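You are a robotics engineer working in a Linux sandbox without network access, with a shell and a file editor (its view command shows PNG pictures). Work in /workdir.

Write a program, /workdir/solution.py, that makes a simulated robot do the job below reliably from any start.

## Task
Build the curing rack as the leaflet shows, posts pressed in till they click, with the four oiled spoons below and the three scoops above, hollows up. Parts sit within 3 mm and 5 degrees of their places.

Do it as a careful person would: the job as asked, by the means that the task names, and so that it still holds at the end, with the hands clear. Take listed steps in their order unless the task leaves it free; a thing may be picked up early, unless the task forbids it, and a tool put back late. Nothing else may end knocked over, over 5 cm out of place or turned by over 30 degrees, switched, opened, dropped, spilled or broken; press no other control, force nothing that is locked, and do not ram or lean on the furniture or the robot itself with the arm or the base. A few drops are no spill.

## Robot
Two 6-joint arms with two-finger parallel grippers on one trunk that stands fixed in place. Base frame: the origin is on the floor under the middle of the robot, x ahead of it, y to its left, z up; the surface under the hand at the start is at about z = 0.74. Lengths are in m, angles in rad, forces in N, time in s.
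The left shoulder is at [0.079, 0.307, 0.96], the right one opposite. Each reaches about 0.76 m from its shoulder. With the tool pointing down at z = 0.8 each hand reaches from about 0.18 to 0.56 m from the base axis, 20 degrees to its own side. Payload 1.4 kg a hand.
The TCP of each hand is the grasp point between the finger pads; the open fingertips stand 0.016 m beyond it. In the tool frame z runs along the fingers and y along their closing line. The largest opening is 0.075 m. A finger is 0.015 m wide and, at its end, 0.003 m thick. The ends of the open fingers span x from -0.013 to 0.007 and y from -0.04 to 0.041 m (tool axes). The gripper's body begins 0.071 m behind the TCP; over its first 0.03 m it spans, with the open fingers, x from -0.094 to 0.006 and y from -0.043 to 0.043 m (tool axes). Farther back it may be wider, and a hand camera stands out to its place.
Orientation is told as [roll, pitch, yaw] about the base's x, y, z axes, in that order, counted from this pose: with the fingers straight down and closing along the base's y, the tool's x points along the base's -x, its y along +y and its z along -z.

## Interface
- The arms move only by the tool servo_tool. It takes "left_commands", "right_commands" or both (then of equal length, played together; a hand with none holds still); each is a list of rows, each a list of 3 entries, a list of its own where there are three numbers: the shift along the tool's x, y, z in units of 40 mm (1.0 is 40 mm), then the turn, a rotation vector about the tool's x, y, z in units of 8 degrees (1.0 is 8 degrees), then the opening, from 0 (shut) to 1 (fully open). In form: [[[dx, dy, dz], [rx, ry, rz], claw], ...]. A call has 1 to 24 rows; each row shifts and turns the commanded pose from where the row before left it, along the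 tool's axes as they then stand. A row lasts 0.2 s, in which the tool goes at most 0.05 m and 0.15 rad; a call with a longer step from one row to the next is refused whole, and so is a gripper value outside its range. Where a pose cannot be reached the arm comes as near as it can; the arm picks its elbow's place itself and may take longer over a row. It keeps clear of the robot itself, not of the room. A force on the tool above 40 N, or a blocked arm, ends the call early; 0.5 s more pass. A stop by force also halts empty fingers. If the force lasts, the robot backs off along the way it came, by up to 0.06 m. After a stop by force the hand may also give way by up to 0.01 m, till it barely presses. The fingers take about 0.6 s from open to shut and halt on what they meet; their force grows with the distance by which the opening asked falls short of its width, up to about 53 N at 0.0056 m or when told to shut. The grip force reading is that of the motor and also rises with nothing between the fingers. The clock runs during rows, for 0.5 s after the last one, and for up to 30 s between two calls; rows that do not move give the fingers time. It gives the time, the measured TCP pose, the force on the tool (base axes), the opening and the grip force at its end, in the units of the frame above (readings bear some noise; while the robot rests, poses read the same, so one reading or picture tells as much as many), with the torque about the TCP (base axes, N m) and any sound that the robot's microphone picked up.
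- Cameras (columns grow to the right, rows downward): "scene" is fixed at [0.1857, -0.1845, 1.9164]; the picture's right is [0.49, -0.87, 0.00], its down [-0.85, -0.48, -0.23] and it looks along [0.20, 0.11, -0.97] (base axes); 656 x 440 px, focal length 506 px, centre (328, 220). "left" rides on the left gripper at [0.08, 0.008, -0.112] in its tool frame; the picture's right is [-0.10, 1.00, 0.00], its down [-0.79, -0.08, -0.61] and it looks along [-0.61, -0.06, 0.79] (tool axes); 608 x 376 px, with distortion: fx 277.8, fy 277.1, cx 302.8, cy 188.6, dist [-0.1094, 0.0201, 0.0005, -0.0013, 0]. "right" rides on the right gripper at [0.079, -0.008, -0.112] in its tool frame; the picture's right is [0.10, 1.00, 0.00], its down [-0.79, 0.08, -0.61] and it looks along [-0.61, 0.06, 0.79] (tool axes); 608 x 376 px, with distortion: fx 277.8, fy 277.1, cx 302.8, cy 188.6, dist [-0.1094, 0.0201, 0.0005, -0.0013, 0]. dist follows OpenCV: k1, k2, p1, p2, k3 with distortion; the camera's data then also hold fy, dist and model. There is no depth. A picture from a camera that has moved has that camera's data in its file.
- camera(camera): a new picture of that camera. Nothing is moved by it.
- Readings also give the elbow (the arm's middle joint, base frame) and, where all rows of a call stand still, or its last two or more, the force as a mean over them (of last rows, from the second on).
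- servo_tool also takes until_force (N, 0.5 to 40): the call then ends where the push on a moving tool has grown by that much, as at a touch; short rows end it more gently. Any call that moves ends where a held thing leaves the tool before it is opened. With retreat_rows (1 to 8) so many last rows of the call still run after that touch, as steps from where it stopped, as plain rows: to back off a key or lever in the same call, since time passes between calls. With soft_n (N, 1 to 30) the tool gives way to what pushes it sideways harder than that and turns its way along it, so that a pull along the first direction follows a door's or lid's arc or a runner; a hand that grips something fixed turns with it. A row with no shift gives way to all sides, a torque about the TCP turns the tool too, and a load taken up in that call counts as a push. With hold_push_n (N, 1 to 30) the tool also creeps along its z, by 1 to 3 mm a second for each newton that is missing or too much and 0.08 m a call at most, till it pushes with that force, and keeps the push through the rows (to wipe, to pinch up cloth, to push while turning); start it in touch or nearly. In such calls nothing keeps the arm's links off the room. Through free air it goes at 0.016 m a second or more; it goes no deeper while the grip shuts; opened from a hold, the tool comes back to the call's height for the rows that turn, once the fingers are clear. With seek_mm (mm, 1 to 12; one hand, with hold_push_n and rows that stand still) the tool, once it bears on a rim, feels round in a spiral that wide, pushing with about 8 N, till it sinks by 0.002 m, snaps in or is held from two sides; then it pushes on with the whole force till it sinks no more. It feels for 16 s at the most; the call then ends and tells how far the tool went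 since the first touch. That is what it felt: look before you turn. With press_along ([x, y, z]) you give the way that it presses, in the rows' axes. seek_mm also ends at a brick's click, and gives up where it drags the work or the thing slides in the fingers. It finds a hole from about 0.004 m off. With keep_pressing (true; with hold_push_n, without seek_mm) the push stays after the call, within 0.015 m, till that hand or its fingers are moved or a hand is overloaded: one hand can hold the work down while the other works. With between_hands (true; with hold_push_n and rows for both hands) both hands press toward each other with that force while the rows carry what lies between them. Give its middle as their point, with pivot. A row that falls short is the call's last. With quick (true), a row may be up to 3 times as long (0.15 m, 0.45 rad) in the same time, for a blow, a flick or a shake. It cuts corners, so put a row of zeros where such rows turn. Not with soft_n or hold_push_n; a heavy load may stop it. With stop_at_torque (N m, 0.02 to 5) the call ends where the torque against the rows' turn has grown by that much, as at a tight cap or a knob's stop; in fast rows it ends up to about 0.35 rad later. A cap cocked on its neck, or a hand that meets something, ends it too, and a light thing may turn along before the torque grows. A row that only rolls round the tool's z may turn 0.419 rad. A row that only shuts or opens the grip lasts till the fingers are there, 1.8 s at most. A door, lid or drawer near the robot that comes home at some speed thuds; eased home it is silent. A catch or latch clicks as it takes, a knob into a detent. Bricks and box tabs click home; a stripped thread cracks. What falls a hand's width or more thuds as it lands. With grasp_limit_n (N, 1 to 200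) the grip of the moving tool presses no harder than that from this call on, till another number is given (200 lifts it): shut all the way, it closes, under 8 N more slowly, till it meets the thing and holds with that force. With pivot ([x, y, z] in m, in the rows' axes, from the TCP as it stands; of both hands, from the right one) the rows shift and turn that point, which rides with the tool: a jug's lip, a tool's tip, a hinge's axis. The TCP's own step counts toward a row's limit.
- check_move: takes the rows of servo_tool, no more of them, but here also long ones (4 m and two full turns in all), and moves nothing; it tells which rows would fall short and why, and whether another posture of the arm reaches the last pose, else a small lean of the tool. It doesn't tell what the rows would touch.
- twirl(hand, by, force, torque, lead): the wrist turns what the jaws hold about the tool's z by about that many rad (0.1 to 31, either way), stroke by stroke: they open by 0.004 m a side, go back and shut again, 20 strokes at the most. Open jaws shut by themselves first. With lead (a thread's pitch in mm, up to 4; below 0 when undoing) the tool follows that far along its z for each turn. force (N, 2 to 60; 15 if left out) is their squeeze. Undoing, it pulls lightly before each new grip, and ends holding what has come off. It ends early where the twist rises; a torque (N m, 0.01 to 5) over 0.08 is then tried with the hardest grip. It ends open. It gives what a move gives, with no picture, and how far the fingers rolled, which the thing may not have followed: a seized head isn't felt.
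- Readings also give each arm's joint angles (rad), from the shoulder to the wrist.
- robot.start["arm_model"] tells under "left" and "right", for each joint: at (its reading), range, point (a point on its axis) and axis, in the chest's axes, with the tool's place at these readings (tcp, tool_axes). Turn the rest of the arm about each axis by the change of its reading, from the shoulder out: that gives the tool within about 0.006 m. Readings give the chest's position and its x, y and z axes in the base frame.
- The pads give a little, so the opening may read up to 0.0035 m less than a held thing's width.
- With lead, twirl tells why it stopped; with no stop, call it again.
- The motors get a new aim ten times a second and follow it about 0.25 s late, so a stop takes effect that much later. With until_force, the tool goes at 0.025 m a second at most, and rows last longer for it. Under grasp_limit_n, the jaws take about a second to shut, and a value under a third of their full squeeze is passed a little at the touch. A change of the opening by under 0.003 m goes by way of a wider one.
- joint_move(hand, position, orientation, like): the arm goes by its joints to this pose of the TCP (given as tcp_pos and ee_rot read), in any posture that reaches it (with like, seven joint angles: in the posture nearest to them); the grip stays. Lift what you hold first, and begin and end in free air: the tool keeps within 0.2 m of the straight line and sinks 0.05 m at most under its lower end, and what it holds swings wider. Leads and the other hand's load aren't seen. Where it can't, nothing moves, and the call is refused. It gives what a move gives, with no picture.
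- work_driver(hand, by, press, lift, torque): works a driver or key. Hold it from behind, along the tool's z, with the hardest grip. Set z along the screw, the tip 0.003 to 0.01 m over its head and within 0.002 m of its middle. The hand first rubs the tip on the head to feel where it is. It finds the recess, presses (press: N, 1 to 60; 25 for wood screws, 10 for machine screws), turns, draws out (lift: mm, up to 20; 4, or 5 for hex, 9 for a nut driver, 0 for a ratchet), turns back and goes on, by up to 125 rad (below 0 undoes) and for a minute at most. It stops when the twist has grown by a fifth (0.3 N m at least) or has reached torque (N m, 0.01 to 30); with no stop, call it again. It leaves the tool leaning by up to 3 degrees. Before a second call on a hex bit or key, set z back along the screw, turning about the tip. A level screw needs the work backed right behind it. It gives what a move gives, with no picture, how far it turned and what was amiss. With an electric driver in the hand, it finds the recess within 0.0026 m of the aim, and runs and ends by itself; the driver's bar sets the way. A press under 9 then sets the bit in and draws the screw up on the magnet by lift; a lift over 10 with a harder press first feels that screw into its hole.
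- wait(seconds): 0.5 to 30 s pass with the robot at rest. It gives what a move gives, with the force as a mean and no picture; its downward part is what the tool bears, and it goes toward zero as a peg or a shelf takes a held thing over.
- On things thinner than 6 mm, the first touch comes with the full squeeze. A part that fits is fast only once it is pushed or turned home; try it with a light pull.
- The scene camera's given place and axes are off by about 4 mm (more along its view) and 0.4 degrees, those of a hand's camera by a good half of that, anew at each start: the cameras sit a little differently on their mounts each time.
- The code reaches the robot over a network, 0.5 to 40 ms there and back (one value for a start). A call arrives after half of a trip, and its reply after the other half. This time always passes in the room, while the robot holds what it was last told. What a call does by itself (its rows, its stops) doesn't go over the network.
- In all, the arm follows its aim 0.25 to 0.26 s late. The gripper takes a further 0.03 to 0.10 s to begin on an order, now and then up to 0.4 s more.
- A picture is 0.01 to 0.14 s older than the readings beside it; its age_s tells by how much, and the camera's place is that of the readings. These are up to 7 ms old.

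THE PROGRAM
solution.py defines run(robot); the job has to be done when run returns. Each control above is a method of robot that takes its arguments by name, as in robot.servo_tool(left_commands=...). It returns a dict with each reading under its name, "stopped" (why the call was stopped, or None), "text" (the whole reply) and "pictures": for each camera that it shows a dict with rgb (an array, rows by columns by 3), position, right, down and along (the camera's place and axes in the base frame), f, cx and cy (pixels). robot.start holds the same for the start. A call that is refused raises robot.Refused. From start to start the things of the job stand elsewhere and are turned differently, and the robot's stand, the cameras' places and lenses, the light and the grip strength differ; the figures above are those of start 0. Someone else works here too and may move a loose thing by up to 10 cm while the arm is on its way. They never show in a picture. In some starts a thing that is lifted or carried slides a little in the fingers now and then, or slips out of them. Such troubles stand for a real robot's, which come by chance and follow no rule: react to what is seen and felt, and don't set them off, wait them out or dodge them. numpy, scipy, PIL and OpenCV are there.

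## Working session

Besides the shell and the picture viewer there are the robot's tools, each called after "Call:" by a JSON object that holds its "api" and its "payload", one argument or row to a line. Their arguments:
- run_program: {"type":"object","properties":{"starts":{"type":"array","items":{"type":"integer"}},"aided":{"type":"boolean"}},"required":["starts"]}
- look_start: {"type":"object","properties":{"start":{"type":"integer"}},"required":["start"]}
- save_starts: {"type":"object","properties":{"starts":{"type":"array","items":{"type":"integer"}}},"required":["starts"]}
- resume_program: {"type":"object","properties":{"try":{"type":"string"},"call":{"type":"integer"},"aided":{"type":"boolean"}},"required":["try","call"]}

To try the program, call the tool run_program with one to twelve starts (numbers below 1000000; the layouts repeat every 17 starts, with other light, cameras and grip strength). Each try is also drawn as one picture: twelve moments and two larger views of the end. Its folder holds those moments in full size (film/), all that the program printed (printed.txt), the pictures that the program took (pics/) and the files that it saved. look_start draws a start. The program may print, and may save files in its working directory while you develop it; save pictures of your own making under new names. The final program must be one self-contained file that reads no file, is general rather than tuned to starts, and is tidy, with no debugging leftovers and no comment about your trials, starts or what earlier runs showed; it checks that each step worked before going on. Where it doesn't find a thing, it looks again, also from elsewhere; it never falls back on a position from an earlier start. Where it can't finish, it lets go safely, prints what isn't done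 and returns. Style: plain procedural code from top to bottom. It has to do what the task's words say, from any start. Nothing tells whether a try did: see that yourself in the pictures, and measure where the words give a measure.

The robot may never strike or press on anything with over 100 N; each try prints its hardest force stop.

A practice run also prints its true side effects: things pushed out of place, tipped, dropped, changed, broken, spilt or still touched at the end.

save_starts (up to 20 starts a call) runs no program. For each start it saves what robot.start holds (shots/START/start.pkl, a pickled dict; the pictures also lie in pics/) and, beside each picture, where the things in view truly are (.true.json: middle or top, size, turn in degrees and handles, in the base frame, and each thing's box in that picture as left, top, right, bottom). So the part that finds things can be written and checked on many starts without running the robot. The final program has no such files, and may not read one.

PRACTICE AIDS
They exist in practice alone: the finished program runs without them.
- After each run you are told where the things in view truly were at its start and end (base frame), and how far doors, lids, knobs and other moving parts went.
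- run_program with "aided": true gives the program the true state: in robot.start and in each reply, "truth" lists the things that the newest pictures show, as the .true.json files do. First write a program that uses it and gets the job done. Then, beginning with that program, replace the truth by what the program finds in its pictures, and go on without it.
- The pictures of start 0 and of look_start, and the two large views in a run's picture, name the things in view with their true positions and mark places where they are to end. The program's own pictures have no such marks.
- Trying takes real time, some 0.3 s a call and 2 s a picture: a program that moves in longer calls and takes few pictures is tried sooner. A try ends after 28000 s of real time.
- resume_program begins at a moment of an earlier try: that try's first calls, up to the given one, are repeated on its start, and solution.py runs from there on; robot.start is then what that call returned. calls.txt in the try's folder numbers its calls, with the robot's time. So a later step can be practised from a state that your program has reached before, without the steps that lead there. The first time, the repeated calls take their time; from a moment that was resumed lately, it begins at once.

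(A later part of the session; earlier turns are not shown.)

```bash
cd /workdir; ls -R runs/003_start1 | head -40; cut -c1-900 runs/003_start1/printed.txt | head -120; head -5 runs/003_start1/calls.txt
```

```text
runs/003_start1:
calls.txt
film
film.png
pics
printed.txt
solution.py

runs/003_start1/film:
00_0s.png
01_5s.png
02_10s.png
03_10s.png
04_16s.png
05_22s.png
06_28s.png
07_33s.png
08_38s.png
09_38s.png
10_44s.png
11_45s.png

runs/003_start1/pics:
000_left.json
000_left.png
000_right.json
000_right.png
000_scene.json
000_scene.png
070_right.json
070_right.png
/workdir/runs/003_start1 ['.link', 'solution.py', 'printed.txt', 'pics'] 2
['Refused', 'start']
[{'name': 'drip board', 'centre': [0.446, 0.019, 0.749], 'size': [0.284, 0.15, 0.018], 'yaw': 89.0, 'tilt': 0, 'foot_top_z': [0.74, 0.758]}, {'name': 'spacer', 'centre': [0.248, 0.139, 0.753], 'size': [0.024, 0.024, 0.026], 'yaw': 26.0, 'tilt': 0, 'foot_top_z': [0.74, 0.766]}, {'name': 'spacer', 'centre': [0.301, 0.068, 0.753], 'size': [0.024, 0.024, 0.026], 'yaw': -133.0, 'tilt': 0, 'foot_top_z': [0.74, 0.766]}, {'name': 'spacer', 'centre': [0.279, -0.064, 0.753], 'size': [0.024, 0.024, 0.026], 'yaw': -4.0, 'tilt': 0, 'foot_top_z': [0.74, 0.766]}, {'name': 'spacer', 'centre': [0.306, 0.008, 0.753], 'size': [0.024, 0.024, 0.026], 'yaw': 15.0, 'tilt': 0, 'foot_top_z': [0.74, 0.766]}, {'name': 'spoon handle comb', 'centre': [0.452, -0.328, 0.751], 'size': [0.275, 0.022, 0.022], 'yaw': -8.0, 'tilt': 0, 'foot_top_z': [0.74, 0.762]}, {'name': 'spoon bowl comb', 'centre': [0.351, -0.183, 0.751
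0.7754261493682861 time: 0.8
left_tcp_pos: [0.2907, 0.4096, 0.9599]
left_ee_rot: [0.002, 0.005, 0.01]
left_wrist_force: [0.0, -0.4, 0.4]
left_mean force: [0.54, 0.44, 0.19]
left_ft_torque: [0.01, -0.02, 0.01]
left_gripper_width: 0.0754
left_grasp_force: 0.0
left_joint angles: [-0.379, 0.098, 0.0, 1.803, 1.244, 1.574, -0.37]
left_elbow: [0.1017, 0.315, 1.2236]
right_tcp_pos: [0.3259, -0.2229, 0.9602]
right_ee_rot: [0.009, -0.003, 0.011]
right_wrist_force: [1.5, 0.2, -0.2]
right_mean force: [0.47, -0.09, 0.17]
right_ft_torque: [-0.01, -0.02, 0.05]
right_gripper_width: 0.075
right_grasp_force: 0.1
right_joint angles: [0.241, 0.178, 0.0, 1.71, 1.248, 1.562, 0.232]
right_elbow: [0.1261, -0.2848, 1.2198]
right joints allow a turn about the tool's z of: [1.92, -2.443]
chest position: [0.0002, -0.0001, 0.96]
chest axes: [[1.0, 0.0, 0.0], [0.0, 1.0, 0.0], [0.0, 0.0, 1.0]] dict_keys(['stopped', 'text', 'time', 'left_tcp_pos', 'left_ee_rot', 'left_wrist_force', 'left_mean force', 'left_ft_torque', 'left_gripper_width', 'left_grasp_force', 'left_joint angles', 'left_elbow', 'right_tcp_pos', 'right_ee_rot', 'right_wrist_force', 'right_mean force', 'right_ft_torque', 'right_gripper_width', 'right_grasp_force', 'right_joint angles', 'right_elbow', "right joints allow a turn about the tool's z of", 'chest position', 'chest axes', 'truth', 'pictures']) dict_keys([])
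[0, 0, 0] (0, 0, 0) 1.5 [0.3259, -0.2229, 0.9602] [0.009, -0.003, 0.011] [1.0, -0.1, -0.3] [0.241, 0.178, 0.0, 1.71, 1.248, 1.562, 0.232] [] 0.68
[0, 0, 0] (0, 0, 0) 2.2 [0.3259, -0.2229, 0.9602] [0.009, -0.003, 0.011] [-0.1, 0.0, -0.2] [0.241, 0.178, 0.0, 1.71, 1.248, 1.562, 0.232] [] 0.9
[0, 0, 0] (0, 0, 0) 2.9 [0.3259, -0.2229, 0.9602] [0.009, -0.003, 0.011] [0.8, 0.6, -0.1] [0.241, 0.178, 0.0, 1.71, 1.248, 1.562, 0.232] [] 0.75
[-60, 0, 0] (0, 0, 0) 4.0 [0.3883, -0.2213, 0.9593] [0.011, -0.017, -0.002] [-6.3, -0.6, -2.1] [0.204, 0.401, 0.0, 1.419, 1.3, 1.564, 0.206] [] 1.17
[0, 0, 0] (0, 0, 0) 4.8 [0.3866, -0.2218, 0.9598] [0.011, -0.01, 0.0] [-7.0, -0.3, -2.9] [0.204, 0.403, 0.0, 1.417, 1.309, 1.564, 0.204] [] 0.75
[0, 0, 0] (0, 0, 0) 5.5 [0.3867, -0.2218, 0.9598] [0.011, -0.01, 0.0] [-7.2, 0.1, -2.8] [0.204, 0.403, 0.0, 1.417, 1.309, 1.564, 0.204] [] 0.7
[-1, 0, 0] (0, 0, 0) 6.2 [0.3888, -0.2218, 0.9601] [0.011, -0.012, 0.0] [-7.8, -1.5, -2.6] [0.204, 0.412, 0.0, 1.405, 1.312, 1.564, 0.204] [] 1.38
[-1, 0, 0] (0, 0, 0) 6.9 [0.3895, -0.2211, 0.9602] [0.011, -0.01, 0.001] [-8.0, -1.1, -2.4] [0.204, 0.415, 0.0, 1.398, 1.316, 1.564, 0.204] [] 0.74
[-1, 0, 0] (0, 0, 0) 7.6 [0.3893, -0.2215, 0.9603] [0.009, -0.01, 0.0] [-5.0, 0.2, -1.4] [0.204, 0.415, 0.0, 1.398, 1.318, 1.564, 0.204] [] 0.73
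[-1, 0, 0] (0, 0, 0) 8.3 [0.3899, -0.2215, 0.9605] [0.009, -0.01, 0.0] [-6.9, -0.7, -1.8] [0.204, 0.419, 0.0, 1.393, 1.319, 1.564, 0.202] [] 0.73
[-1, 0, 0] (0, 0, 0) 9.0 [0.3914, -0.2216, 0.9598] [0.009, -0.009, 0.0] [-8.4, -0.6, -3.3] [0.202, 0.424, 0.0, 1.388, 1.319, 1.564, 0.202] [] 0.72
[-1, 0, 0] (0, 0, 0) 9.7 [0.3925, -0.2218, 0.9602] [0.009, -0.01, 0.0] [-6.9, -1.5, -3.6] [0.202, 0.426, 0.0, 1.382, 1.321, 1.564, 0.202] [] 0.68
[1, 0, 0] (0, 0, 0) 10.5 [0.3924, -0.2213, 0.9605] [0.011, -0.01, 0.001] [1.7, 0.3, 0.5] [0.204, 0.428, 0.0, 1.381, 1.323, 1.564, 0.201] [] 0.66
[1, 0, 0] (0, 0, 0) 11.2 [0.3923, -0.2213, 0.9605] [0.011, -0.01, 0.001] [0.5, -1.1, 2.3] [0.204, 0.428, 0.0, 1.381, 1.323, 1.564, 0.201] [] 1.15
[1, 0, 0] (0, 0, 0) 11.9 [0.3908, -0.2217, 0.9596] [0.009, -0.005, 0.002] [7.5, 1.9, 1.9] [0.202, 0.426, 0.0, 1.388, 1.321, 1.564, 0.201] [] 0.58
[1, 0, 0] (0, 0, 0) 12.6 [0.3885, -0.2222, 0.9592] [0.009, -0.002, 0.002] [8.4, 1.7, 1.4] [0.202, 0.419, 0.0, 1.398, 1.321, 1.564, 0.201] [] 0.74
[1, 0, 0] (0, 0, 0) 13.3 [0.3869, -0.2217, 0.9592] [0.007, 0.0, 0.003] [7.8, 1.9, 1.6] [0.204, 0.415, 0.0, 1.403, 1.321, 1.564, 0.201] [] 0.66
[1, 0, 0] (0, 0, 0) 14.0 [0.3857, -0.2227, 0.9591] [0.007, 0.002, 0.001] [7.3, 1.2, 1.8] [0.202, 0.412, 0.0, 1.41, 1.321, 1.564, 0.201] [] 0.58
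[1, 0, 0] (0, 0, 0) 14.7 [0.3839, -0.2227, 0.959] [0.007, 0.004, 0.003] [8.6, 2.2, 1.6] [0.204, 0.407, 0.0, 1.417, 1.319, 1.564, 0.201] [] 0.67
[1, 0, 0] (0, 0, 0) 15.4 [0.383, -0.222, 0.959] [0.007, 0.005, 0.005] [7.6, 1.4, 1.4] [0.206, 0.403, 0.0, 1.421, 1.319, 1.564, 0.201] [] 0.72
[1, 0, 0] (0, 0, 0) 16.2 [0.382, -0.2219, 0.9594] [0.007, 0.005, 0.005] [7.7, 0.8, 1.6] [0.208, 0.4, 0.0, 1.426, 1.319, 1.564, 0.202] [] 0.77
[1, 0, 0] (0, 0, 0) 16.9 [0.3809, -0.2223, 0.9595] [0.007, 0.005, 0.005] [7.3, 1.8, 1.9] [0.206, 0.396, 0.0, 1.431, 1.319, 1.564, 0.201] [] 1.26
[0, 1, 0] (0, 0, 0) 17.6 [0.3808, -0.2221, 0.9595] [0.007, 0.005, 0.005] [5.8, 0.1, 0.2] [0.208, 0.396, 0.0, 1.431, 1.319, 1.564, 0.202] [] 0.78
[0, 1, 0] (0, 0, 0) 18.3 [0.3803, -0.2211, 0.9596] [0.007, 0.005, 0.009] [4.6, 0.0, -0.2] [0.211, 0.396, 0.0, 1.431, 1.319, 1.564, 0.202] [] 0.96
[0, 1, 0] (0, 0, 0) 19.0 [0.3807, -0.2209, 0.9597] [0.007, 0.005, 0.009] [-1.9, -1.4, -2.9] [0.211, 0.396, 0.0, 1.429, 1.319, 1.564, 0.202] [] 0.87
[0, 1, 0] (0, 0, 0) 19.7 [0.3811, -0.2192, 0.9603] [0.007, 0.002, 0.014] [1.3, 0.4, -0.1] [0.216, 0.396, 0.0, 1.426, 1.319, 1.564, 0.202] [] 0.8
[0, 1, 0] (0, 0, 0) 20.4 [0.3811, -0.219, 0.9602] [0.007, 0.002, 0.014] [1.5, -0.5, 0.9] [0.216, 0.396, 0.0, 1.426, 1.319, 1.564, 0.202] [] 0.64
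[0, 1, 0] (0, 0, 0) 21.1 [0.3805, -0.2175, 0.9605] [0.007, 0.002, 0.017] [0.8, -0.3, -0.8] [0.222, 0.396, 0.0, 1.426, 1.319, 1.564, 0.202] [] 0.66
[0, 1, 0] (0, 0, 0) 21.9 [0.3807, -0.2163, 0.9604] [0.007, 0.002, 0.017] [-0.3, -1.5, 0.2] [0.223, 0.396, 0.0, 1.426, 1.319, 1.564, 0.206] [] 0.67
[0, 1, 0] (0, 0, 0) 22.6 [0.3807, -0.2154, 0.9607] [0.009, 0.0, 0.017] [-5.4, -2.1, -2.7] [0.227, 0.396, 0.0, 1.424, 1.319, 1.564, 0.208] [] 1.1
[0, -1, 0] (0, 0, 0) 23.3 [0.381, -0.2163, 0.9607] [0.007, 0.0, 0.015] [2.9, -0.1, 2.0] [0.223, 0.396, 0.0, 1.424, 1.319, 1.564, 0.208] [] 0.52
[0, -1, 0] (0, 0, 0) 24.0 [0.3807, -0.2167, 0.9604] [0.007, 0.002, 0.015] [3.9, 0.4, 3.0] [0.223, 0.396, 0.0, 1.428, 1.318, 1.564, 0.208] [] 0.71
[0, -1, 0] (0, 0, 0) 24.7 [0.3807, -0.2172, 0.9603] [0.007, 0.002, 0.014] [3.5, 0.8, 1.9] [0.222, 0.396, 0.0, 1.428, 1.318, 1.564, 0.208] [] 0.72
[0, -1, 0] (0, 0, 0) 25.4 [0.381, -0.2181, 0.9602] [0.007, 0.002, 0.011] [5.4, 0.4, 2.6] [0.218, 0.396, 0.0, 1.428, 1.318, 1.564, 0.208] [] 0.66
[0, -1, 0] (0, 0, 0) 26.1 [0.3808, -0.2191, 0.9604] [0.007, 0.002, 0.009] [6.4, 1.7, 2.2] [0.216, 0.396, 0.0, 1.429, 1.318, 1.564, 0.208] [] 0.56
[0, -1, 0] (0, 0, 0) 26.9 [0.3805, -0.2199, 0.9599] [0.007, 0.004, 0.007] [5.2, 2.1, 2.0] [0.213, 0.394, 0.0, 1.431, 1.318, 1.564, 0.208] [] 0.66
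[0, -1, 0] (0, 0, 0) 27.6 [0.3809, -0.2206, 0.9599] [0.007, 0.004, 0.004] [-2.0, -0.6, -3.5] [0.211, 0.396, 0.0, 1.429, 1.318, 1.564, 0.208] [] 0.71
[0, -1, 0] (0, 0, 0) 28.3 [0.3813, -0.2221, 0.96] [0.007, 0.003, 0.0] [-1.7, 0.7, -2.1] [0.208, 0.396, 0.0, 1.429, 1.318, 1.564, 0.206] [] 1.22
[0, -1, 0] (0, 0, 0) 29.0 [0.3814, -0.2221, 0.96] [0.007, 0.003, 0.0] [-1.4, 0.4, -1.7] [0.208, 0.396, 0.0, 1.429, 1.318, 1.564, 0.206] [] 0.7
[0, -1, 0] (0, 0, 0) 29.7 [0.3815, -0.2234, 0.96] [0.007, 0.003, 0.0] [6.0, 2.1, 1.0] [0.202, 0.394, 0.0, 1.429, 1.318, 1.564, 0.204] [] 0.69
[0, 0, 1] (0, 0, 0) 30.4 [0.381, -0.224, 0.9588] [0.007, 0.005, 0.0] [6.3, 2.0, 1.5] [0.202, 0.394, 0.0, 1.435, 1.316, 1.564, 0.202] [] 0.6
[0, 0, 1] (0, 0, 0) 31.1 [0.3809, -0.2238, 0.9583] [0.007, 0.005, 0.0] [7.4, 1.6, 2.1] [0.202, 0.394, 0.0, 1.438, 1.312, 1.564, 0.202] [] 0.64
[0, 0, 1] (0, 0, 0) 31.9 [0.3804, -0.2243, 0.9564] [0.007, 0.007, 0.0] [8.1, 2.6, 1.8] [0.202, 0.394, 0.0, 1.447, 1.307, 1.564, 0.202] [] 0.72
[0, 0, 1] (0, 0, 0) 32.7 [0.3809, -0.2244, 0.9562] [0.007, 0.005, 0.0] [5.2, 2.7, 2.0] [0.201, 0.394, 0.0, 1.447, 1.306, 1.564, 0.201] [] 0.6
[0, 0, 1] (0, 0, 0) 33.4 [0.3809, -0.2243, 0.9557] [0.007, 0.003, 0.0] [5.8, 2.4, 1.8] [0.201, 0.394, 0.0, 1.449, 1.302, 1.564, 0.201] [] 1.14
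[0, 0, 1] (0, 0, 0) 34.1 [0.3815, -0.2243, 0.9545] [0.007, 0.002, 0.0] [4.0, 0.6, 1.8] [0.201, 0.394, 0.0, 1.452, 1.297, 1.564, 0.201] [] 0.6
[0, 0, 1] (0, 0, 0) 34.8 [0.381, -0.2243, 0.9534] [0.007, 0.004, 0.002] [6.7, 2.6, 2.6] [0.202, 0.394, 0.0, 1.457, 1.293, 1.564, 0.201] [] 0.54
[0, 0, 1] (0, 0, 0) 35.5 [0.3806, -0.2243, 0.9527] [0.007, 0.005, 0.002] [1.6, 0.6, 0.0] [0.202, 0.394, 0.0, 1.461, 1.292, 1.564, 0.201] [] 0.54
[0, 0, -1] (0, 0, 0) 36.2 [0.3808, -0.2242, 0.9528] [0.007, 0.003, 0.002] [5.3, 0.4, 1.6] [0.202, 0.393, 0.0, 1.461, 1.29, 1.564, 0.201] [] 0.63
[0, 0, -1] (0, 0, 0) 36.9 [0.3818, -0.2241, 0.9536] [0.007, 0.0, 0.002] [-2.3, 0.3, -2.6] [0.201, 0.394, 0.0, 1.456, 1.29, 1.564, 0.201] [] 0.58
[0, 0, -1] (0, 0, 0) 37.6 [0.3817, -0.2239, 0.9538] [0.007, 0.0, 0.002] [0.3, 0.0, -2.6] [0.202, 0.393, 0.0, 1.456, 1.292, 1.564, 0.201] [] 0.54
[0, 0, -1] (0, 0, 0) 38.4 [0.3822, -0.2242, 0.9544] [0.007, -0.002, 0.0] [0.4, 0.3, -2.9] [0.201, 0.393, 0.0, 1.454, 1.292, 1.564, 0.201] [] 0.56
[0, 0, -1] (0, 0, 0) 39.1 [0.3822, -0.2242, 0.9545] [0.007, -0.002, 0.0] [0.6, 0.8, -3.1] [0.201, 0.393, 0.0, 1.454, 1.292, 1.564, 0.201] [] 1.19
[0, 0, -1] (0, 0, 0) 39.8 [0.3825, -0.2243, 0.9558] [0.009, -0.003, 0.0] [-0.7, 0.1, -2.1] [0.201, 0.393, 0.0, 1.449, 1.295, 1.564, 0.201] [] 0.53
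[0, 0, -1] (0, 0, 0) 40.5 [0.3825, -0.2239, 0.9569] [0.009, -0.003, 0.002] [-0.2, -0.1, -3.8] [0.202, 0.393, 0.0, 1.443, 1.3, 1.564, 0.201] [] 0.61
[0, 0, -1] (0, 0, 0) 41.2 [0.3836, -0.2241, 0.959] [0.009, -0.007, 0.0] [-2.2, 0.6, -2.6] [0.201, 0.393, 0.0, 1.436, 1.304, 1.564, 0.201] [] 0.59
[0, 0, -1] (0, 0, 0) 41.9 [0.3837, -0.2237, 0.9596] [0.009, -0.007, 0.002] [-2.4, -0.1, -2.9] [0.202, 0.393, 0.0, 1.433, 1.307, 1.564, 0.201] [] 0.65
[0, 0, -1] (0, 0, 0) 42.6 [0.3832, -0.224, 0.9599] [0.008, -0.005, 0.0] [4.9, 0.5, -0.8] [0.201, 0.391, 0.0, 1.433, 1.309, 1.564, 0.201] [] 0.69
[0, 0, -1] (0, 0, 0) 43.4 [0.3829, -0.2235, 0.9613] [0.008, -0.005, 0.002] [-1.8, -0.3, -3.5] [0.202, 0.393, 0.0, 1.428, 1.316, 1.564, 0.201] [] 0.66
[0, 0, -1] (0, 0, 0) 44.1 [0.3835, -0.224, 0.9629] [0.009, -0.007, 0.0] [-4.0, -0.5, -3.6] [0.201, 0.393, 0.0, 1.419, 1.321, 1.564, 0.201] [] 0.68
1.5984985828399658 taken dict_keys(['stopped', 'text', 'taken', 'truth', 'pictures']) dict_keys(['right'])
{'stopped': None, 'text': 'right hand would fall short: row 1 (row 1: joint 4 at its end (1 is at the shoulder); short by 0.321 m and 0.0 rad; no clear posture reaches the last pose from here)', 'right hand would fall short': 'row 1 (row 1: joint 4 at its end (1 is at the shoulder); short by 0.321 m and 0.0 rad; no clear posture reaches the last pose from here)', 'truth': [{'name': 'drip board', 'centre': [0.446, 0.019, 0.749], 'size': [0.284, 0.15, 0.018], 'yaw': 89.0, 'tilt': 0, 'foot_top_z': [0.74, 0.758]}, {'name': 'spacer', 'centre': [0.248, 0.139, 0.753], 'size': [0.024, 0.024, 0.026], 'yaw': 26.0, 'tilt': 0, 'foot_top_z': [0.74, 0.766]}, {'name': 'spacer', 'centre': [0.301, 0.068, 0.753], 'size': [0.024, 0.024, 0.026], 'yaw': -133.0, 'tilt': 0, 'foot_top_z': [0.74, 0.766]}, {'name': 'spacer',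 'centre': [0.279, -0.064, 0.753], 'size': [0.024, 0.024, 0.026], 'yaw': -4.0, 'tilt': 0, 
{'stopped': None, 'text': 'time: 45.1\nleft_tcp_pos: [0.2908, 0.4094, 0.9599]\nleft_ee_rot: [0.002, 0.005, 0.009]\nleft_wrist_force: [-0.7, 0.3, -0.3]\nleft_mean force: [-0.13, 0.09, -0.01]\nleft_ft_torque: [-0.02, 0.04, 0.01]\nleft_gripper_width: 0.0754\nleft_grasp_force: 0.1\nleft_joint angles: [-0.379, 0.098, 0.0, 1.803, 1.244, 1.574, -0.37]\nleft_elbow: [0.1017, 0.315, 1.2236]\nright_tcp_pos: [0.3832, -0.2237, 0.9629]\nright_ee_rot: [0.009, -0.005, 0.002]\nright_wrist_force: [-3.1, -1.1, -1.9]\nright_mean force: [-2.34, -0.19, -2.53]\nright_ft_torque: [0.0, -0.07, -0.06]\nright_gripper_width: 0.075\nright_grasp_force: 0.0\nright_joint angles: [0.202, 0.393, 0.0, 1.419, 1.321, 1.564, 0.201]\nright_elbow: [0.1779, -0.2738, 1.2044]\nchest position: [0.0002, -0.0001, 0.96]\nchest axes: [[1.0, 0.0, 0.0], [0.0, 1.0, 0.0], [0.0, 0.0, 1.0]]', 'time': 45.1, 'left_tcp_pos': [0.2908, 0.4094, 0.
1 0.8 s servo_tool
2 1.5 s servo_tool
3 2.2 s servo_tool
4 2.9 s servo_tool
5 4.0 s servo_tool
```

View /workdir/runs/003_start1/film.png

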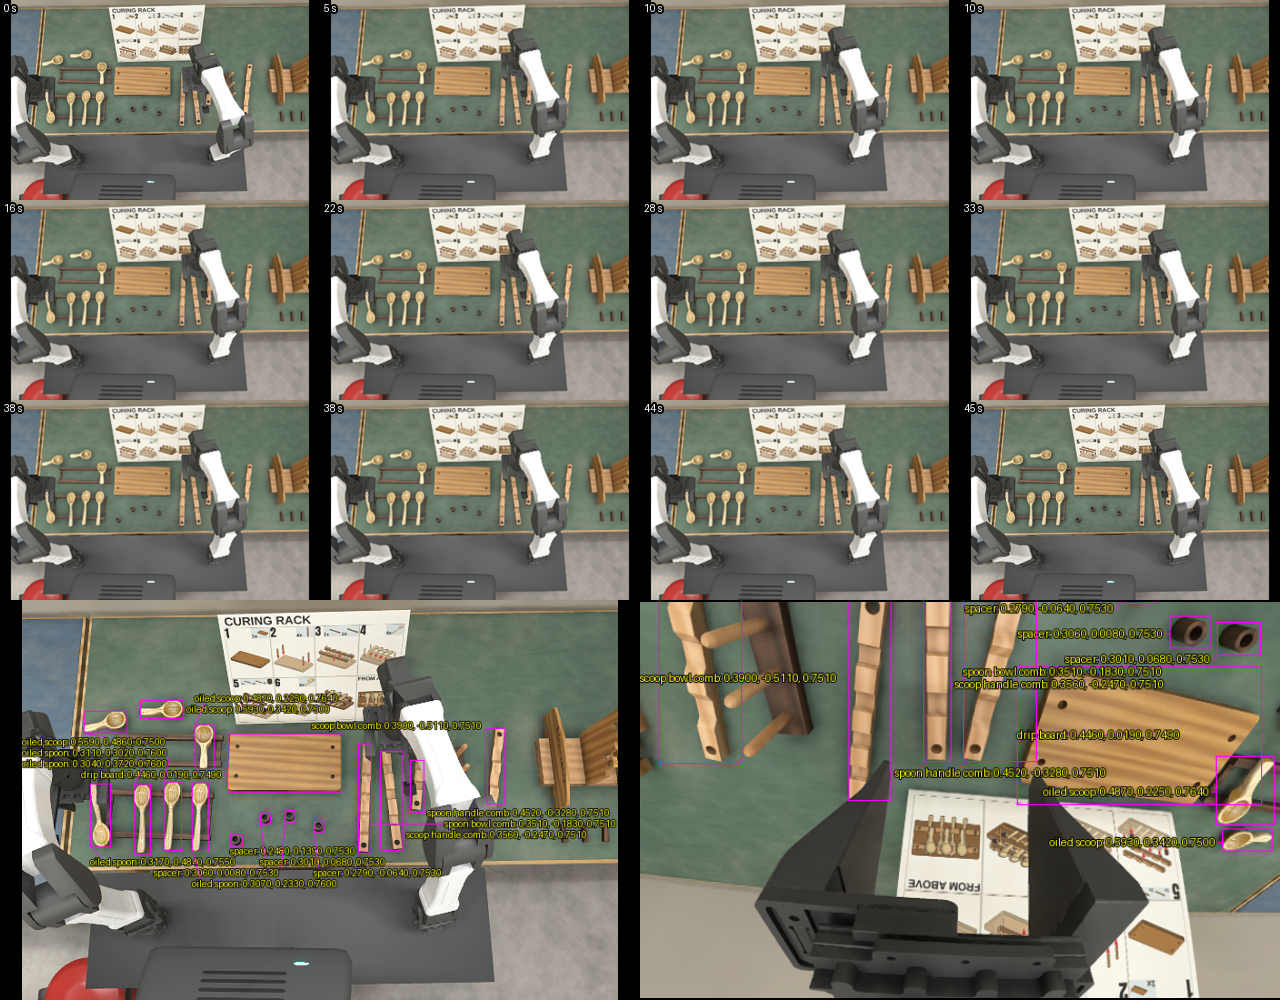

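```bash
cd /workdir; mkdir -p dev; cat > dev/lib0.py <<'EOF'
import numpy as np, pickle, time, os
from scipy.spatial.transform import Rotation as Rot
R0=np.diag([-1.,1,-1])
def rpy(r): return Rot.from_euler('xyz',r).as_matrix()@R0
def ori(yaw,tilt=0,roll=0):
    "yaw about z (deg), tilt: fingers lean forward (deg)"
    return Rot.from_euler('ZYX',[yaw,-tilt,roll],degrees=True).as_matrix()@R0
class Bot:
    def __init__(s,robot):
        s.r=robot; s.last=robot.start; s.claw={'left':1,'right':1}; s.log=[]
    def pose(s,h): return np.array(s.last[h+'_tcp_pos']),rpy(s.last[h+'_ee_rot'])
    def rows(s,h,p,R,v=0.04,w=0.13,claw=None):
        p0,Rc=s.pose(h)
        rv=Rot.from_matrix(Rc.T@R).as_rotvec()
        n=int(max(1,np.ceil(np.linalg.norm(p-p0)/v),np.ceil(np.linalg.norm(rv)/w)))
        if claw is not None: s.claw[h]=claw
        out=[]
        for i in range(n):
            d=Rc.T@(p-p0)/n
            out.append([list(map(float,d/0.04)),list(map(float,rv/n/np.radians(8))),s.claw[h]])
            Rc=Rc@Rot.from_rotvec(rv/n).as_matrix()
        return out
    def go(s,h,p,R,v=0.04,claw=None,**kw):
        rows=s.rows(h,np.array(p,float),R,v,claw=claw)
        for i in range(0,len(rows),24):
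            s.last=s.r.servo_tool(**{h+'_commands':rows[i:i+24]},**kw)
            if s.last['stopped']: print('STOP',s.last['stopped']); break
        p1,R1=s.pose(h)
        print(h,s.last['time'],'err',np.round((p1-p)*1000,1),np.round(Rot.from_matrix(R1@R.T).as_rotvec(degrees=True),1),'F',s.last[h+'_wrist_force'],'q',s.last[h+'_joint angles'],s.last[h+'_gripper_width'])
    def pic(s,c,tag=''):
        r=s.r.camera(camera=c); p=r['pictures'][c]
        s.log.append(dict(cam=c,tag=tag,pic=p,read={k:v for k,v in s.last.items() if k not in('pictures','text')},truth=r.get('truth')))
        return p
    def save(s): pickle.dump(s.log,open('log.pkl','wb'))
EOF
cat > solution.py <<'EOF'
import sys; sys.path.insert(0,'/workdir/dev')
from lib0 import *
def run(robot):
    b=Bot(robot)
    tr=robot.start['truth']
    B=np.array([t for t in tr if t['name']=='drip board'][0]['centre'])
    def look(h,target,dist,yaw,tilt,tag,roll=0):
        R=ori(yaw,tilt,roll)
        cam=np.array([0.08,0,-0.112]); al=np.array([-0.61,0,0.79]); dn=np.array([-0.79,0,-0.61])
        d=al-0.25*dn; d/=np.linalg.norm(d)
        p=np.array(target)-R@(cam+d*dist)
        b.go(h,p,R); b.pic(h,tag)
    b.go('right',[0.3,-0.35,0.98],ori(0))
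    h='left'
    b.go(h,[0.33,0.3,0.96],ori(0))
    for yaw,tilt,dist in [(-40,0,0.28),(-40,20,0.26),(-40,-15,0.26),(0,10,0.26),(-80,10,0.26),(-20,30,0.3),(-60,0,0.2),(-30,0,0.2)]:
        look(h,B,dist,yaw,tilt,'board')
    look(h,[0.66,B[1]+0.08,0.82],0.27,-5,25,'leaf')
    look(h,[0.66,B[1]+0.10,0.80],0.22,-5,25,'leaf')
    b.go(h,[0.33,0.3,0.96],ori(0))
    look(h,[0.33,0.3,0.76],0.2,0,-20,'spoon')
    look(h,[0.33,0.3,0.76],0.2,-80,0,'spoon')
    look(h,[0.49,0.225,0.76],0.17,0,-10,'scoop')
    look(h,[0.49,0.225,0.76],0.17,-80,10,'scoop')
    b.go(h,[0.3,0.35,0.98],ori(0))
    h='right'
    for yaw,tilt,dist in [(40,0,0.28),(40,20,0.26),(40,-15,0.26),(0,10,0.26),(80,10,0.26),(20,30,0.3),(60,0,0.2),(30,0,0.2)]:
        look(h,B,dist,yaw,tilt,'board')
    look(h,[0.66,B[1]-0.09,0.82],0.27,5,25,'leaf')
    look(h,[0.66,B[1]-0.11,0.80],0.22,5,25,'leaf')
    look(h,[0.66,B[1]-0.13,0.79],0.18,5,25,'leaf')
    b.go(h,[0.4,-0.2,0.96],ori(0))
    look(h,[0.36,-0.22,0.76],0.22,80,-15,'comb')
    look(h,[0.36,-0.22,0.76],0.22,80,20,'comb')
    look(h,[0.45,-0.33,0.76],0.24,-80,0,'comb')
    look(h,[0.42,-0.42,0.80],0.24,-80,15,'post')
    look(h,[0.42,-0.42,0.80],0.22,0,10,'post')
    look(h,[0.39,-0.51,0.76],0.24,-80,0,'comb')
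    b.pic('scene')
    b.save()
EOF
```

```text
(no output)
```

Call:
{"api": "run_program", "payload": {
  "starts": [1,18],
  "aided": true
}}

```text
start 1: the program ran to its end; ended at 71 s after 68 calls; force stops 0; side effects: none; picture: runs/004_start1/film.png
truly, at the start (base frame, m): drip board middle [0.446, 0.019, 0.749], turned 89.0 degrees; spacer middle [0.248, 0.139, 0.753], turned 26.0 degrees; spacer middle [0.301, 0.068, 0.753], turned -133.0 degrees; spacer middle [0.279, -0.064, 0.753], turned -4.0 degrees; spacer middle [0.306, 0.008, 0.753], turned 15.0 degrees; spoon handle comb middle [0.452, -0.328, 0.751], turned -8.0 degrees; spoon bowl comb middle [0.351, -0.183, 0.751], turned -4.0 degrees; oiled spoon middle [0.317, 0.484, 0.755], turned -162.0 degrees; oiled spoon middle [0.304, 0.372, 0.76], turned 2.0 degrees; oiled spoon middle [0.311, 0.302, 0.76], turned -3.0 degrees; oiled spoon middle [0.307, 0.233, 0.76], turned -3.0 degrees; scoop handle comb middle [0.356, -0.247, 0.751], turned 4.0 degrees; scoop bowl comb middle [0.39, -0.511, 0.751], turned -10.0 degrees; oiled scoop middle [0.559, 0.486, 0.75], turned -78.0 degrees; oiled scoop middle [0.593, 0.342, 0.75], turned -89.0 degrees; oiled scoop middle [0.487, 0.225, 0.764], turned -1.0 degrees
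truly, at the end (base frame, m): drip board middle [0.446, 0.019, 0.749], turned 89.0 degrees; spacer middle [0.248, 0.139, 0.753], turned 26.0 degrees; spacer middle [0.301, 0.068, 0.753], turned -133.0 degrees; spacer middle [0.279, -0.064, 0.753], turned -4.0 degrees; spacer middle [0.306, 0.008, 0.753], turned 15.0 degrees; spoon handle comb middle [0.452, -0.328, 0.751], turned -8.0 degrees; spoon bowl comb middle [0.351, -0.183, 0.751], turned -4.0 degrees; oiled spoon middle [0.317, 0.484, 0.755], turned -162.0 degrees; oiled spoon middle [0.304, 0.372, 0.76], turned 2.0 degrees; oiled spoon middle [0.311, 0.302, 0.76], turned -3.0 degrees; oiled spoon middle [0.307, 0.233, 0.76], turned -3.0 degrees; scoop handle comb middle [0.356, -0.247, 0.751], turned 4.0 degrees; scoop bowl comb middle [0.39, -0.511, 0.751], turned -10.0 degrees; oiled scoop middle [0.559, 0.486, 0.75], turned -78.0 degrees; oiled scoop middle [0.593, 0.342, 0.75], turned -89.0 degrees; oiled scoop middle [0.487, 0.225, 0.764], turned -1.0 degrees
0754
left 32.9 err [-9.1  0.4 -3. ] [1.  2.8 2.9] F [8.8, -1.8, -2.2] q [0.216, 0.799, 0.0, 1.407, 0.911, 1.417, -1.124] 0.0754
left 35.6 err [ 8.5  6.4 -5.5] [-1.4 -1.7 -3.1] F [-0.1, -0.6, -3.2] q [-0.201, 0.073, 0.0, 1.766, 1.276, 1.539, -0.255] 0.0754
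right 38.1 err [-4.3 -8.2  7.8] [ 1.5 -0.9 -2.1] F [-6.1, -6.1, -1.1] q [0.677, 1.063, 0.0, 0.532, 1.518, 1.562, 0.016] 0.075
right 39.3 err [-15.9 -15.5  -7.9] [-3.2  4.4  0.2] F [5.4, 3.9, -1.4] q [0.682, 0.555, 0.0, 1.618, 0.714, 1.559, -0.019] 0.075
right 40.4 err [-18.9 -17.3  -8.7] [ 12.1 -14.4   0.7] F [5.3, 3.5, -2.6] q [0.689, 1.204, 0.0, 0.382, 1.489, 1.571, -0.021] 0.075
right 42.1 err [-6.1 -5.4  1.8] [-1.4  1.7  1.8] F [7.0, 5.9, -0.8] q [0.733, 0.843, 0.0, 1.049, 1.154, 1.682, 0.695] 0.075
right 45.0 err [ 1.1  0.9 -1.2] [ 0.1 -1.5 -3.1] F [8.5, 7.4, -0.6] q [0.653, 0.82, 0.0, 1.1, 1.065, 1.477, -0.682] 0.075
right 47.3 err [-3.7 -3.9  1. ] [-0.5  1.5  3.5] F [5.3, 4.9, -0.6] q [0.833, 0.269, 0.0, 1.993, 0.419, 1.766, 0.375] 0.075
right 49.2 err [ 2.9 -0.8  7.1] [ 3.  -4.1 -5.6] F [-0.7, 0.2, 0.4] q [0.71, 1.311, 0.0, 0.333, 1.412, 1.581, -0.237] 0.075
right 50.0 err [-3.9 -7.8  7.6] [ 0.8 -2.6 23. ] F [2.8, 1.7, -2.2] q [0.707, 1.318, 0.0, 0.321, 1.457, 1.58, -0.22] 0.075
right 51.9 err [-33.6  23.3 -24.1] [-2.1  4.2 11.9] F [-3.9, -1.9, 1.0] q [0.482, 1.171, 0.0, 0.298, 1.323, 1.655, 0.166] 0.075
right 52.8 err [-62.5  27.   16.7] [-2.2  4.7  9.4] F [4.8, 1.2, -2.0] q [0.454, 1.187, 0.0, 0.318, 1.299, 1.662, 0.182] 0.075
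right 53.5 err [-84.5  40.5  52.2] [-1.8  3.4  8.4] F [1.3, 1.1, 1.3] q [0.442, 1.187, 0.0, 0.325, 1.271, 1.665, 0.187] 0.075
right 55.2 err [ 1.   1.3 -3.9] [-0.7 -1.  -0.2] F [5.6, 1.8, 1.0] q [0.264, 0.482, 0.0, 1.316, 1.33, 1.587, 0.267] 0.075
right 57.9 err [-6.5  2.   3.6] [ 0.9  1.3 -2.3] F [0.4, 0.8, 1.1] q [0.511, 0.527, 0.0, 1.749, 1.052, 1.74, -0.833] 0.075
right 59.5 err [ 3.2 -5.2 -0.5] [-2.1  0.5  0.4] F [5.2, 0.1, -0.4] q [0.094, 0.213, 0.0, 2.149, 0.7, 1.269, -1.299] 0.075
right 64.4 err [5.2 7.8 1.6] [ 2.2 -2.1  3.2] F [-7.4, 2.7, 0.3] q [-0.138, 0.55, 0.0, 1.569, 0.993, 1.527, 1.203] 0.075
right 65.6 err [-1.8  4.2 -1. ] [ 1.   0.8 -2.1] F [5.9, -0.4, 0.7] q [-0.211, 0.351, 0.0, 1.712, 1.004, 1.803, 1.213] 0.075
right 68.5 err [-0.9 -4.5  2.3] [-1.7  0.1 -1.4] F [3.5, -0.6, 1.2] q [-0.328, 0.37, 0.0, 1.733, 0.862, 1.55, -0.305] 0.075
right 71.2 err [2.7 0.  0.6] [ 0.2 -0.4  3.4] F [-7.0, 4.7, -0.8] q [-0.611, 0.607, 0.0, 1.478, 1.052, 1.564, 0.726] 0.075

start 18: the program ran to its end; ended at 72 s after 68 calls; force stops 0; side effects: none; picture: runs/004_start18/film.png
truly, at the start (base frame, m): drip board middle [0.446, 0.019, 0.749], turned 89.0 degrees; spacer middle [0.248, 0.139, 0.753], turned 26.0 degrees; spacer middle [0.301, 0.068, 0.753], turned -133.0 degrees; spacer middle [0.279, -0.064, 0.753], turned -4.0 degrees; spacer middle [0.306, 0.008, 0.753], turned 15.0 degrees; spoon handle comb middle [0.452, -0.328, 0.751], turned -8.0 degrees; spoon bowl comb middle [0.351, -0.183, 0.751], turned -4.0 degrees; oiled spoon middle [0.317, 0.484, 0.755], turned -162.0 degrees; oiled spoon middle [0.304, 0.372, 0.76], turned 2.0 degrees; oiled spoon middle [0.311, 0.302, 0.76], turned -3.0 degrees; oiled spoon middle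 [0.307, 0.233, 0.76], turned -3.0 degrees; scoop handle comb middle [0.356, -0.247, 0.751], turned 4.0 degrees; scoop bowl comb middle [0.39, -0.511, 0.751], turned -10.0 degrees; oiled scoop middle [0.559, 0.486, 0.75], turned -78.0 degrees; oiled scoop middle [0.593, 0.342, 0.75], turned -89.0 degrees; oiled scoop middle [0.487, 0.225, 0.764], turned -1.0 degrees
truly, at the end (base frame, m): drip board middle [0.446, 0.019, 0.749], turned 89.0 degrees; spacer middle [0.248, 0.139, 0.753], turned 26.0 degrees; spacer middle [0.301, 0.068, 0.753], turned -133.0 degrees; spacer middle [0.279, -0.064, 0.753], turned -4.0 degrees; spacer middle [0.306, 0.008, 0.753], turned 15.0 degrees; spoon handle comb middle [0.452, -0.328, 0.751], turned -8.0 degrees; spoon bowl comb middle [0.351, -0.183, 0.751], turned -4.0 degrees; oiled spoon middle [0.317, 0.484, 0.755], turned -162.0 degrees; oiled spoon middle [0.304, 0.372, 0.76], turned 2.0 degrees; oiled spoon middle [0.311, 0.302, 0.76], turned -3.0 degrees; oiled spoon middle [0.307, 0.233, 0.76], turned -3.0 degrees; scoop handle comb middle [0.356, -0.247, 0.751], turned 4.0 degrees; scoop bowl comb middle [0.39, -0.511, 0.751], turned -10.0 degrees; oiled scoop middle [0.559, 0.486, 0.75], turned -78.0 degrees; oiled scoop middle [0.593, 0.342, 0.75], turned -89.0 degrees; oiled scoop middle [0.487, 0.225, 0.764], turned -1.0 degrees
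  -3. ] [0.6 2.9 2.6] F [2.8, -1.3, -2.4] q [0.215, 0.789, 0.0, 1.426, 0.906, 1.412, -1.131] 0.0752
left 35.5 err [ 5.9  4.5 -4. ] [-1.  -1.2 -2.2] F [1.5, -0.7, -1.1] q [-0.192, 0.07, 0.0, 1.766, 1.29, 1.55, -0.23] 0.0752
right 38.1 err [-4.3 -7.9  6.9] [ 1.5 -0.8 -1.8] F [-1.8, -2.7, 0.6] q [0.677, 1.061, 0.0, 0.538, 1.513, 1.56, 0.01] 0.0751
right 39.4 err [-13.1 -12.3 -10.1] [-2.6  3.2  0.3] F [1.6, 0.8, -3.1] q [0.686, 0.553, 0.0, 1.632, 0.679, 1.566, -0.014] 0.0751
right 40.5 err [-14.2 -13.7  -7.2] [ 13.1 -15.5   0.4] F [-1.5, -2.2, 1.9] q [0.689, 1.208, 0.0, 0.363, 1.477, 1.569, -0.017] 0.0751
right 42.3 err [-12.6 -12.4   0.8] [-3.   3.2  2. ] F [4.4, 4.0, -1.4] q [0.731, 0.845, 0.0, 1.052, 1.187, 1.682, 0.689] 0.0751
right 45.1 err [-0.  -0.2  0.9] [-0.1 -1.1 -3.7] F [8.8, 6.7, 0.6] q [0.651, 0.824, 0.0, 1.086, 1.084, 1.475, -0.675] 0.0751
right 47.3 err [-2.8 -4.8 -1.5] [-0.6  1.   4.2] F [4.5, 3.8, -1.0] q [0.831, 0.271, 0.0, 2.005, 0.398, 1.765, 0.36] 0.0751
right 49.2 err [ 6.6 -0.4  8.2] [ 3.6 -4.4 -5.1] F [-1.5, -1.1, 1.8] q [0.705, 1.328, 0.0, 0.288, 1.426, 1.576, -0.253] 0.0751
right 50.0 err [-0.4 -6.6  9.8] [ 1.3 -3.2 25.1] F [-1.6, -1.4, 1.7] q [0.705, 1.333, 0.0, 0.276, 1.471, 1.576, -0.257] 0.0751
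right 52.0 err [-32.1  21.6 -22.1] [-2.4  3.8 12. ] F [-1.4, -1.2, 2.4] q [0.48, 1.183, 0.0, 0.267, 1.337, 1.662, 0.161] 0.0751
right 52.9 err [-73.1  29.7  17.7] [-3.1  6.4 10.6] F [2.2, 1.7, -2.0] q [0.468, 1.199, 0.0, 0.283, 1.354, 1.662, 0.173] 0.0751
right 53.6 err [-88.3  44.3  54.6] [-2.   3.8  9.6] F [-4.1, -0.3, 0.2] q [0.45, 1.197, 0.0, 0.29, 1.299, 1.662, 0.173] 0.0751
right 55.4 err [-0.8 -0.7 -9.3] [-0.8 -0.6 -0.3] F [0.5, 0.4, -1.2] q [0.26, 0.48, 0.0, 1.342, 1.312, 1.588, 0.265] 0.0751
right 58.1 err [-6.4  3.5  7.3] [ 0.8  1.3 -2.4] F [3.7, 2.1, 0.5] q [0.515, 0.525, 0.0, 1.737, 1.07, 1.742, -0.827] 0.0751
right 59.7 err [ 1.3 -5.8  1.1] [-2.1  0.4  0.4] F [5.4, 0.0, -0.3] q [0.094, 0.201, 0.0, 2.155, 0.703, 1.271, -1.297] 0.0751
right 64.7 err [ 7.9  7.  -0.6] [ 2.2 -1.9  3.4] F [-7.7, 1.1, -1.3] q [-0.14, 0.565, 0.0, 1.553, 0.997, 1.527, 1.197] 0.0751
right 65.9 err [0.2 6.4 0.3] [ 1.2  0.5 -2.1] F [5.5, -0.7, -0.1] q [-0.206, 0.354, 0.0, 1.703, 1.007, 1.798, 1.218] 0.0751
right 68.8 err [-3.5 -6.1  3. ] [-2.   0.1 -1.6] F [-2.2, 0.5, 1.0] q [-0.333, 0.363, 0.0, 1.742, 0.862, 1.553, -0.307] 0.0751
right 71.8 err [ 2.4  0.  -1.3] [ 0.3 -0.1  2.9] F [-7.4, 4.6, -0.4] q [-0.611, 0.613, 0.0, 1.475, 1.056, 1.566, 0.735] 0.0751
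```

```bash
cd /workdir; cat > dev/mont.py <<'EOF'
import numpy as np,cv2
def mont(ims,cols,fn,labels=None,scale=1):
    out=[]
    for i,im in enumerate(ims):
        im=np.ascontiguousarray(im)
        if scale!=1: im=cv2.resize(im,None,fx=scale,fy=scale,interpolation=cv2.INTER_CUBIC if scale>1 else cv2.INTER_AREA)
        else: im=im.copy()
        if labels is not None: cv2.putText(im,str(labels[i]),(3,16),0,0.55,(0,255,255),2)
        out.append(im)
    h=max(o.shape[0] for o in out); w=max(o.shape[1] for o in out)
    out=[np.pad(o,((0,h-o.shape[0]),(0,w-o.shape[1]),(0,0))) for o in out]
    while len(out)%cols: out.append(out[0]*0)
    cv2.imwrite(fn,np.vstack([np.hstack(out[i:i+cols]) for i in range(0,len(out),cols)]))
EOF
python3 -c "
import sys; sys.path.insert(0,'dev')
from mont import *
import pickle
L=pickle.load(open('runs/004_start1/log.pkl','rb'))
print([(i,l['cam'],l['tag']) for i,l in enumerate(L)])
idx=[0,1,8,9,10,11,12,13]
mont([L[i]['pic']['rgb'][::-1,::-1,::-1] for i in idx],2,'v/a.png',idx)
idx=[22,24,25,26,27,28,29,30]
mont([L[i]['pic']['rgb'][::-1,::-1,::-1] for i in idx],2,'v/b.png',idx)
"
```

```text
[(0, 'left', 'board'), (1, 'left', 'board'), (2, 'left', 'board'), (3, 'left', 'board'), (4, 'left', 'board'), (5, 'left', 'board'), (6, 'left', 'board'), (7, 'left', 'board'), (8, 'left', 'leaf'), (9, 'left', 'leaf'), (10, 'left', 'spoon'), (11, 'left', 'spoon'), (12, 'left', 'scoop'), (13, 'left', 'scoop'), (14, 'right', 'board'), (15, 'right', 'board'), (16, 'right', 'board'), (17, 'right', 'board'), (18, 'right', 'board'), (19, 'right', 'board'), (20, 'right', 'board'), (21, 'right', 'board'), (22, 'right', 'leaf'), (23, 'right', 'leaf'), (24, 'right', 'leaf'), (25, 'right', 'comb'), (26, 'right', 'comb'), (27, 'right', 'comb'), (28, 'right',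 'post'), (29, 'right', 'post'), (30, 'right', 'comb'), (31, 'scene', '')]
```

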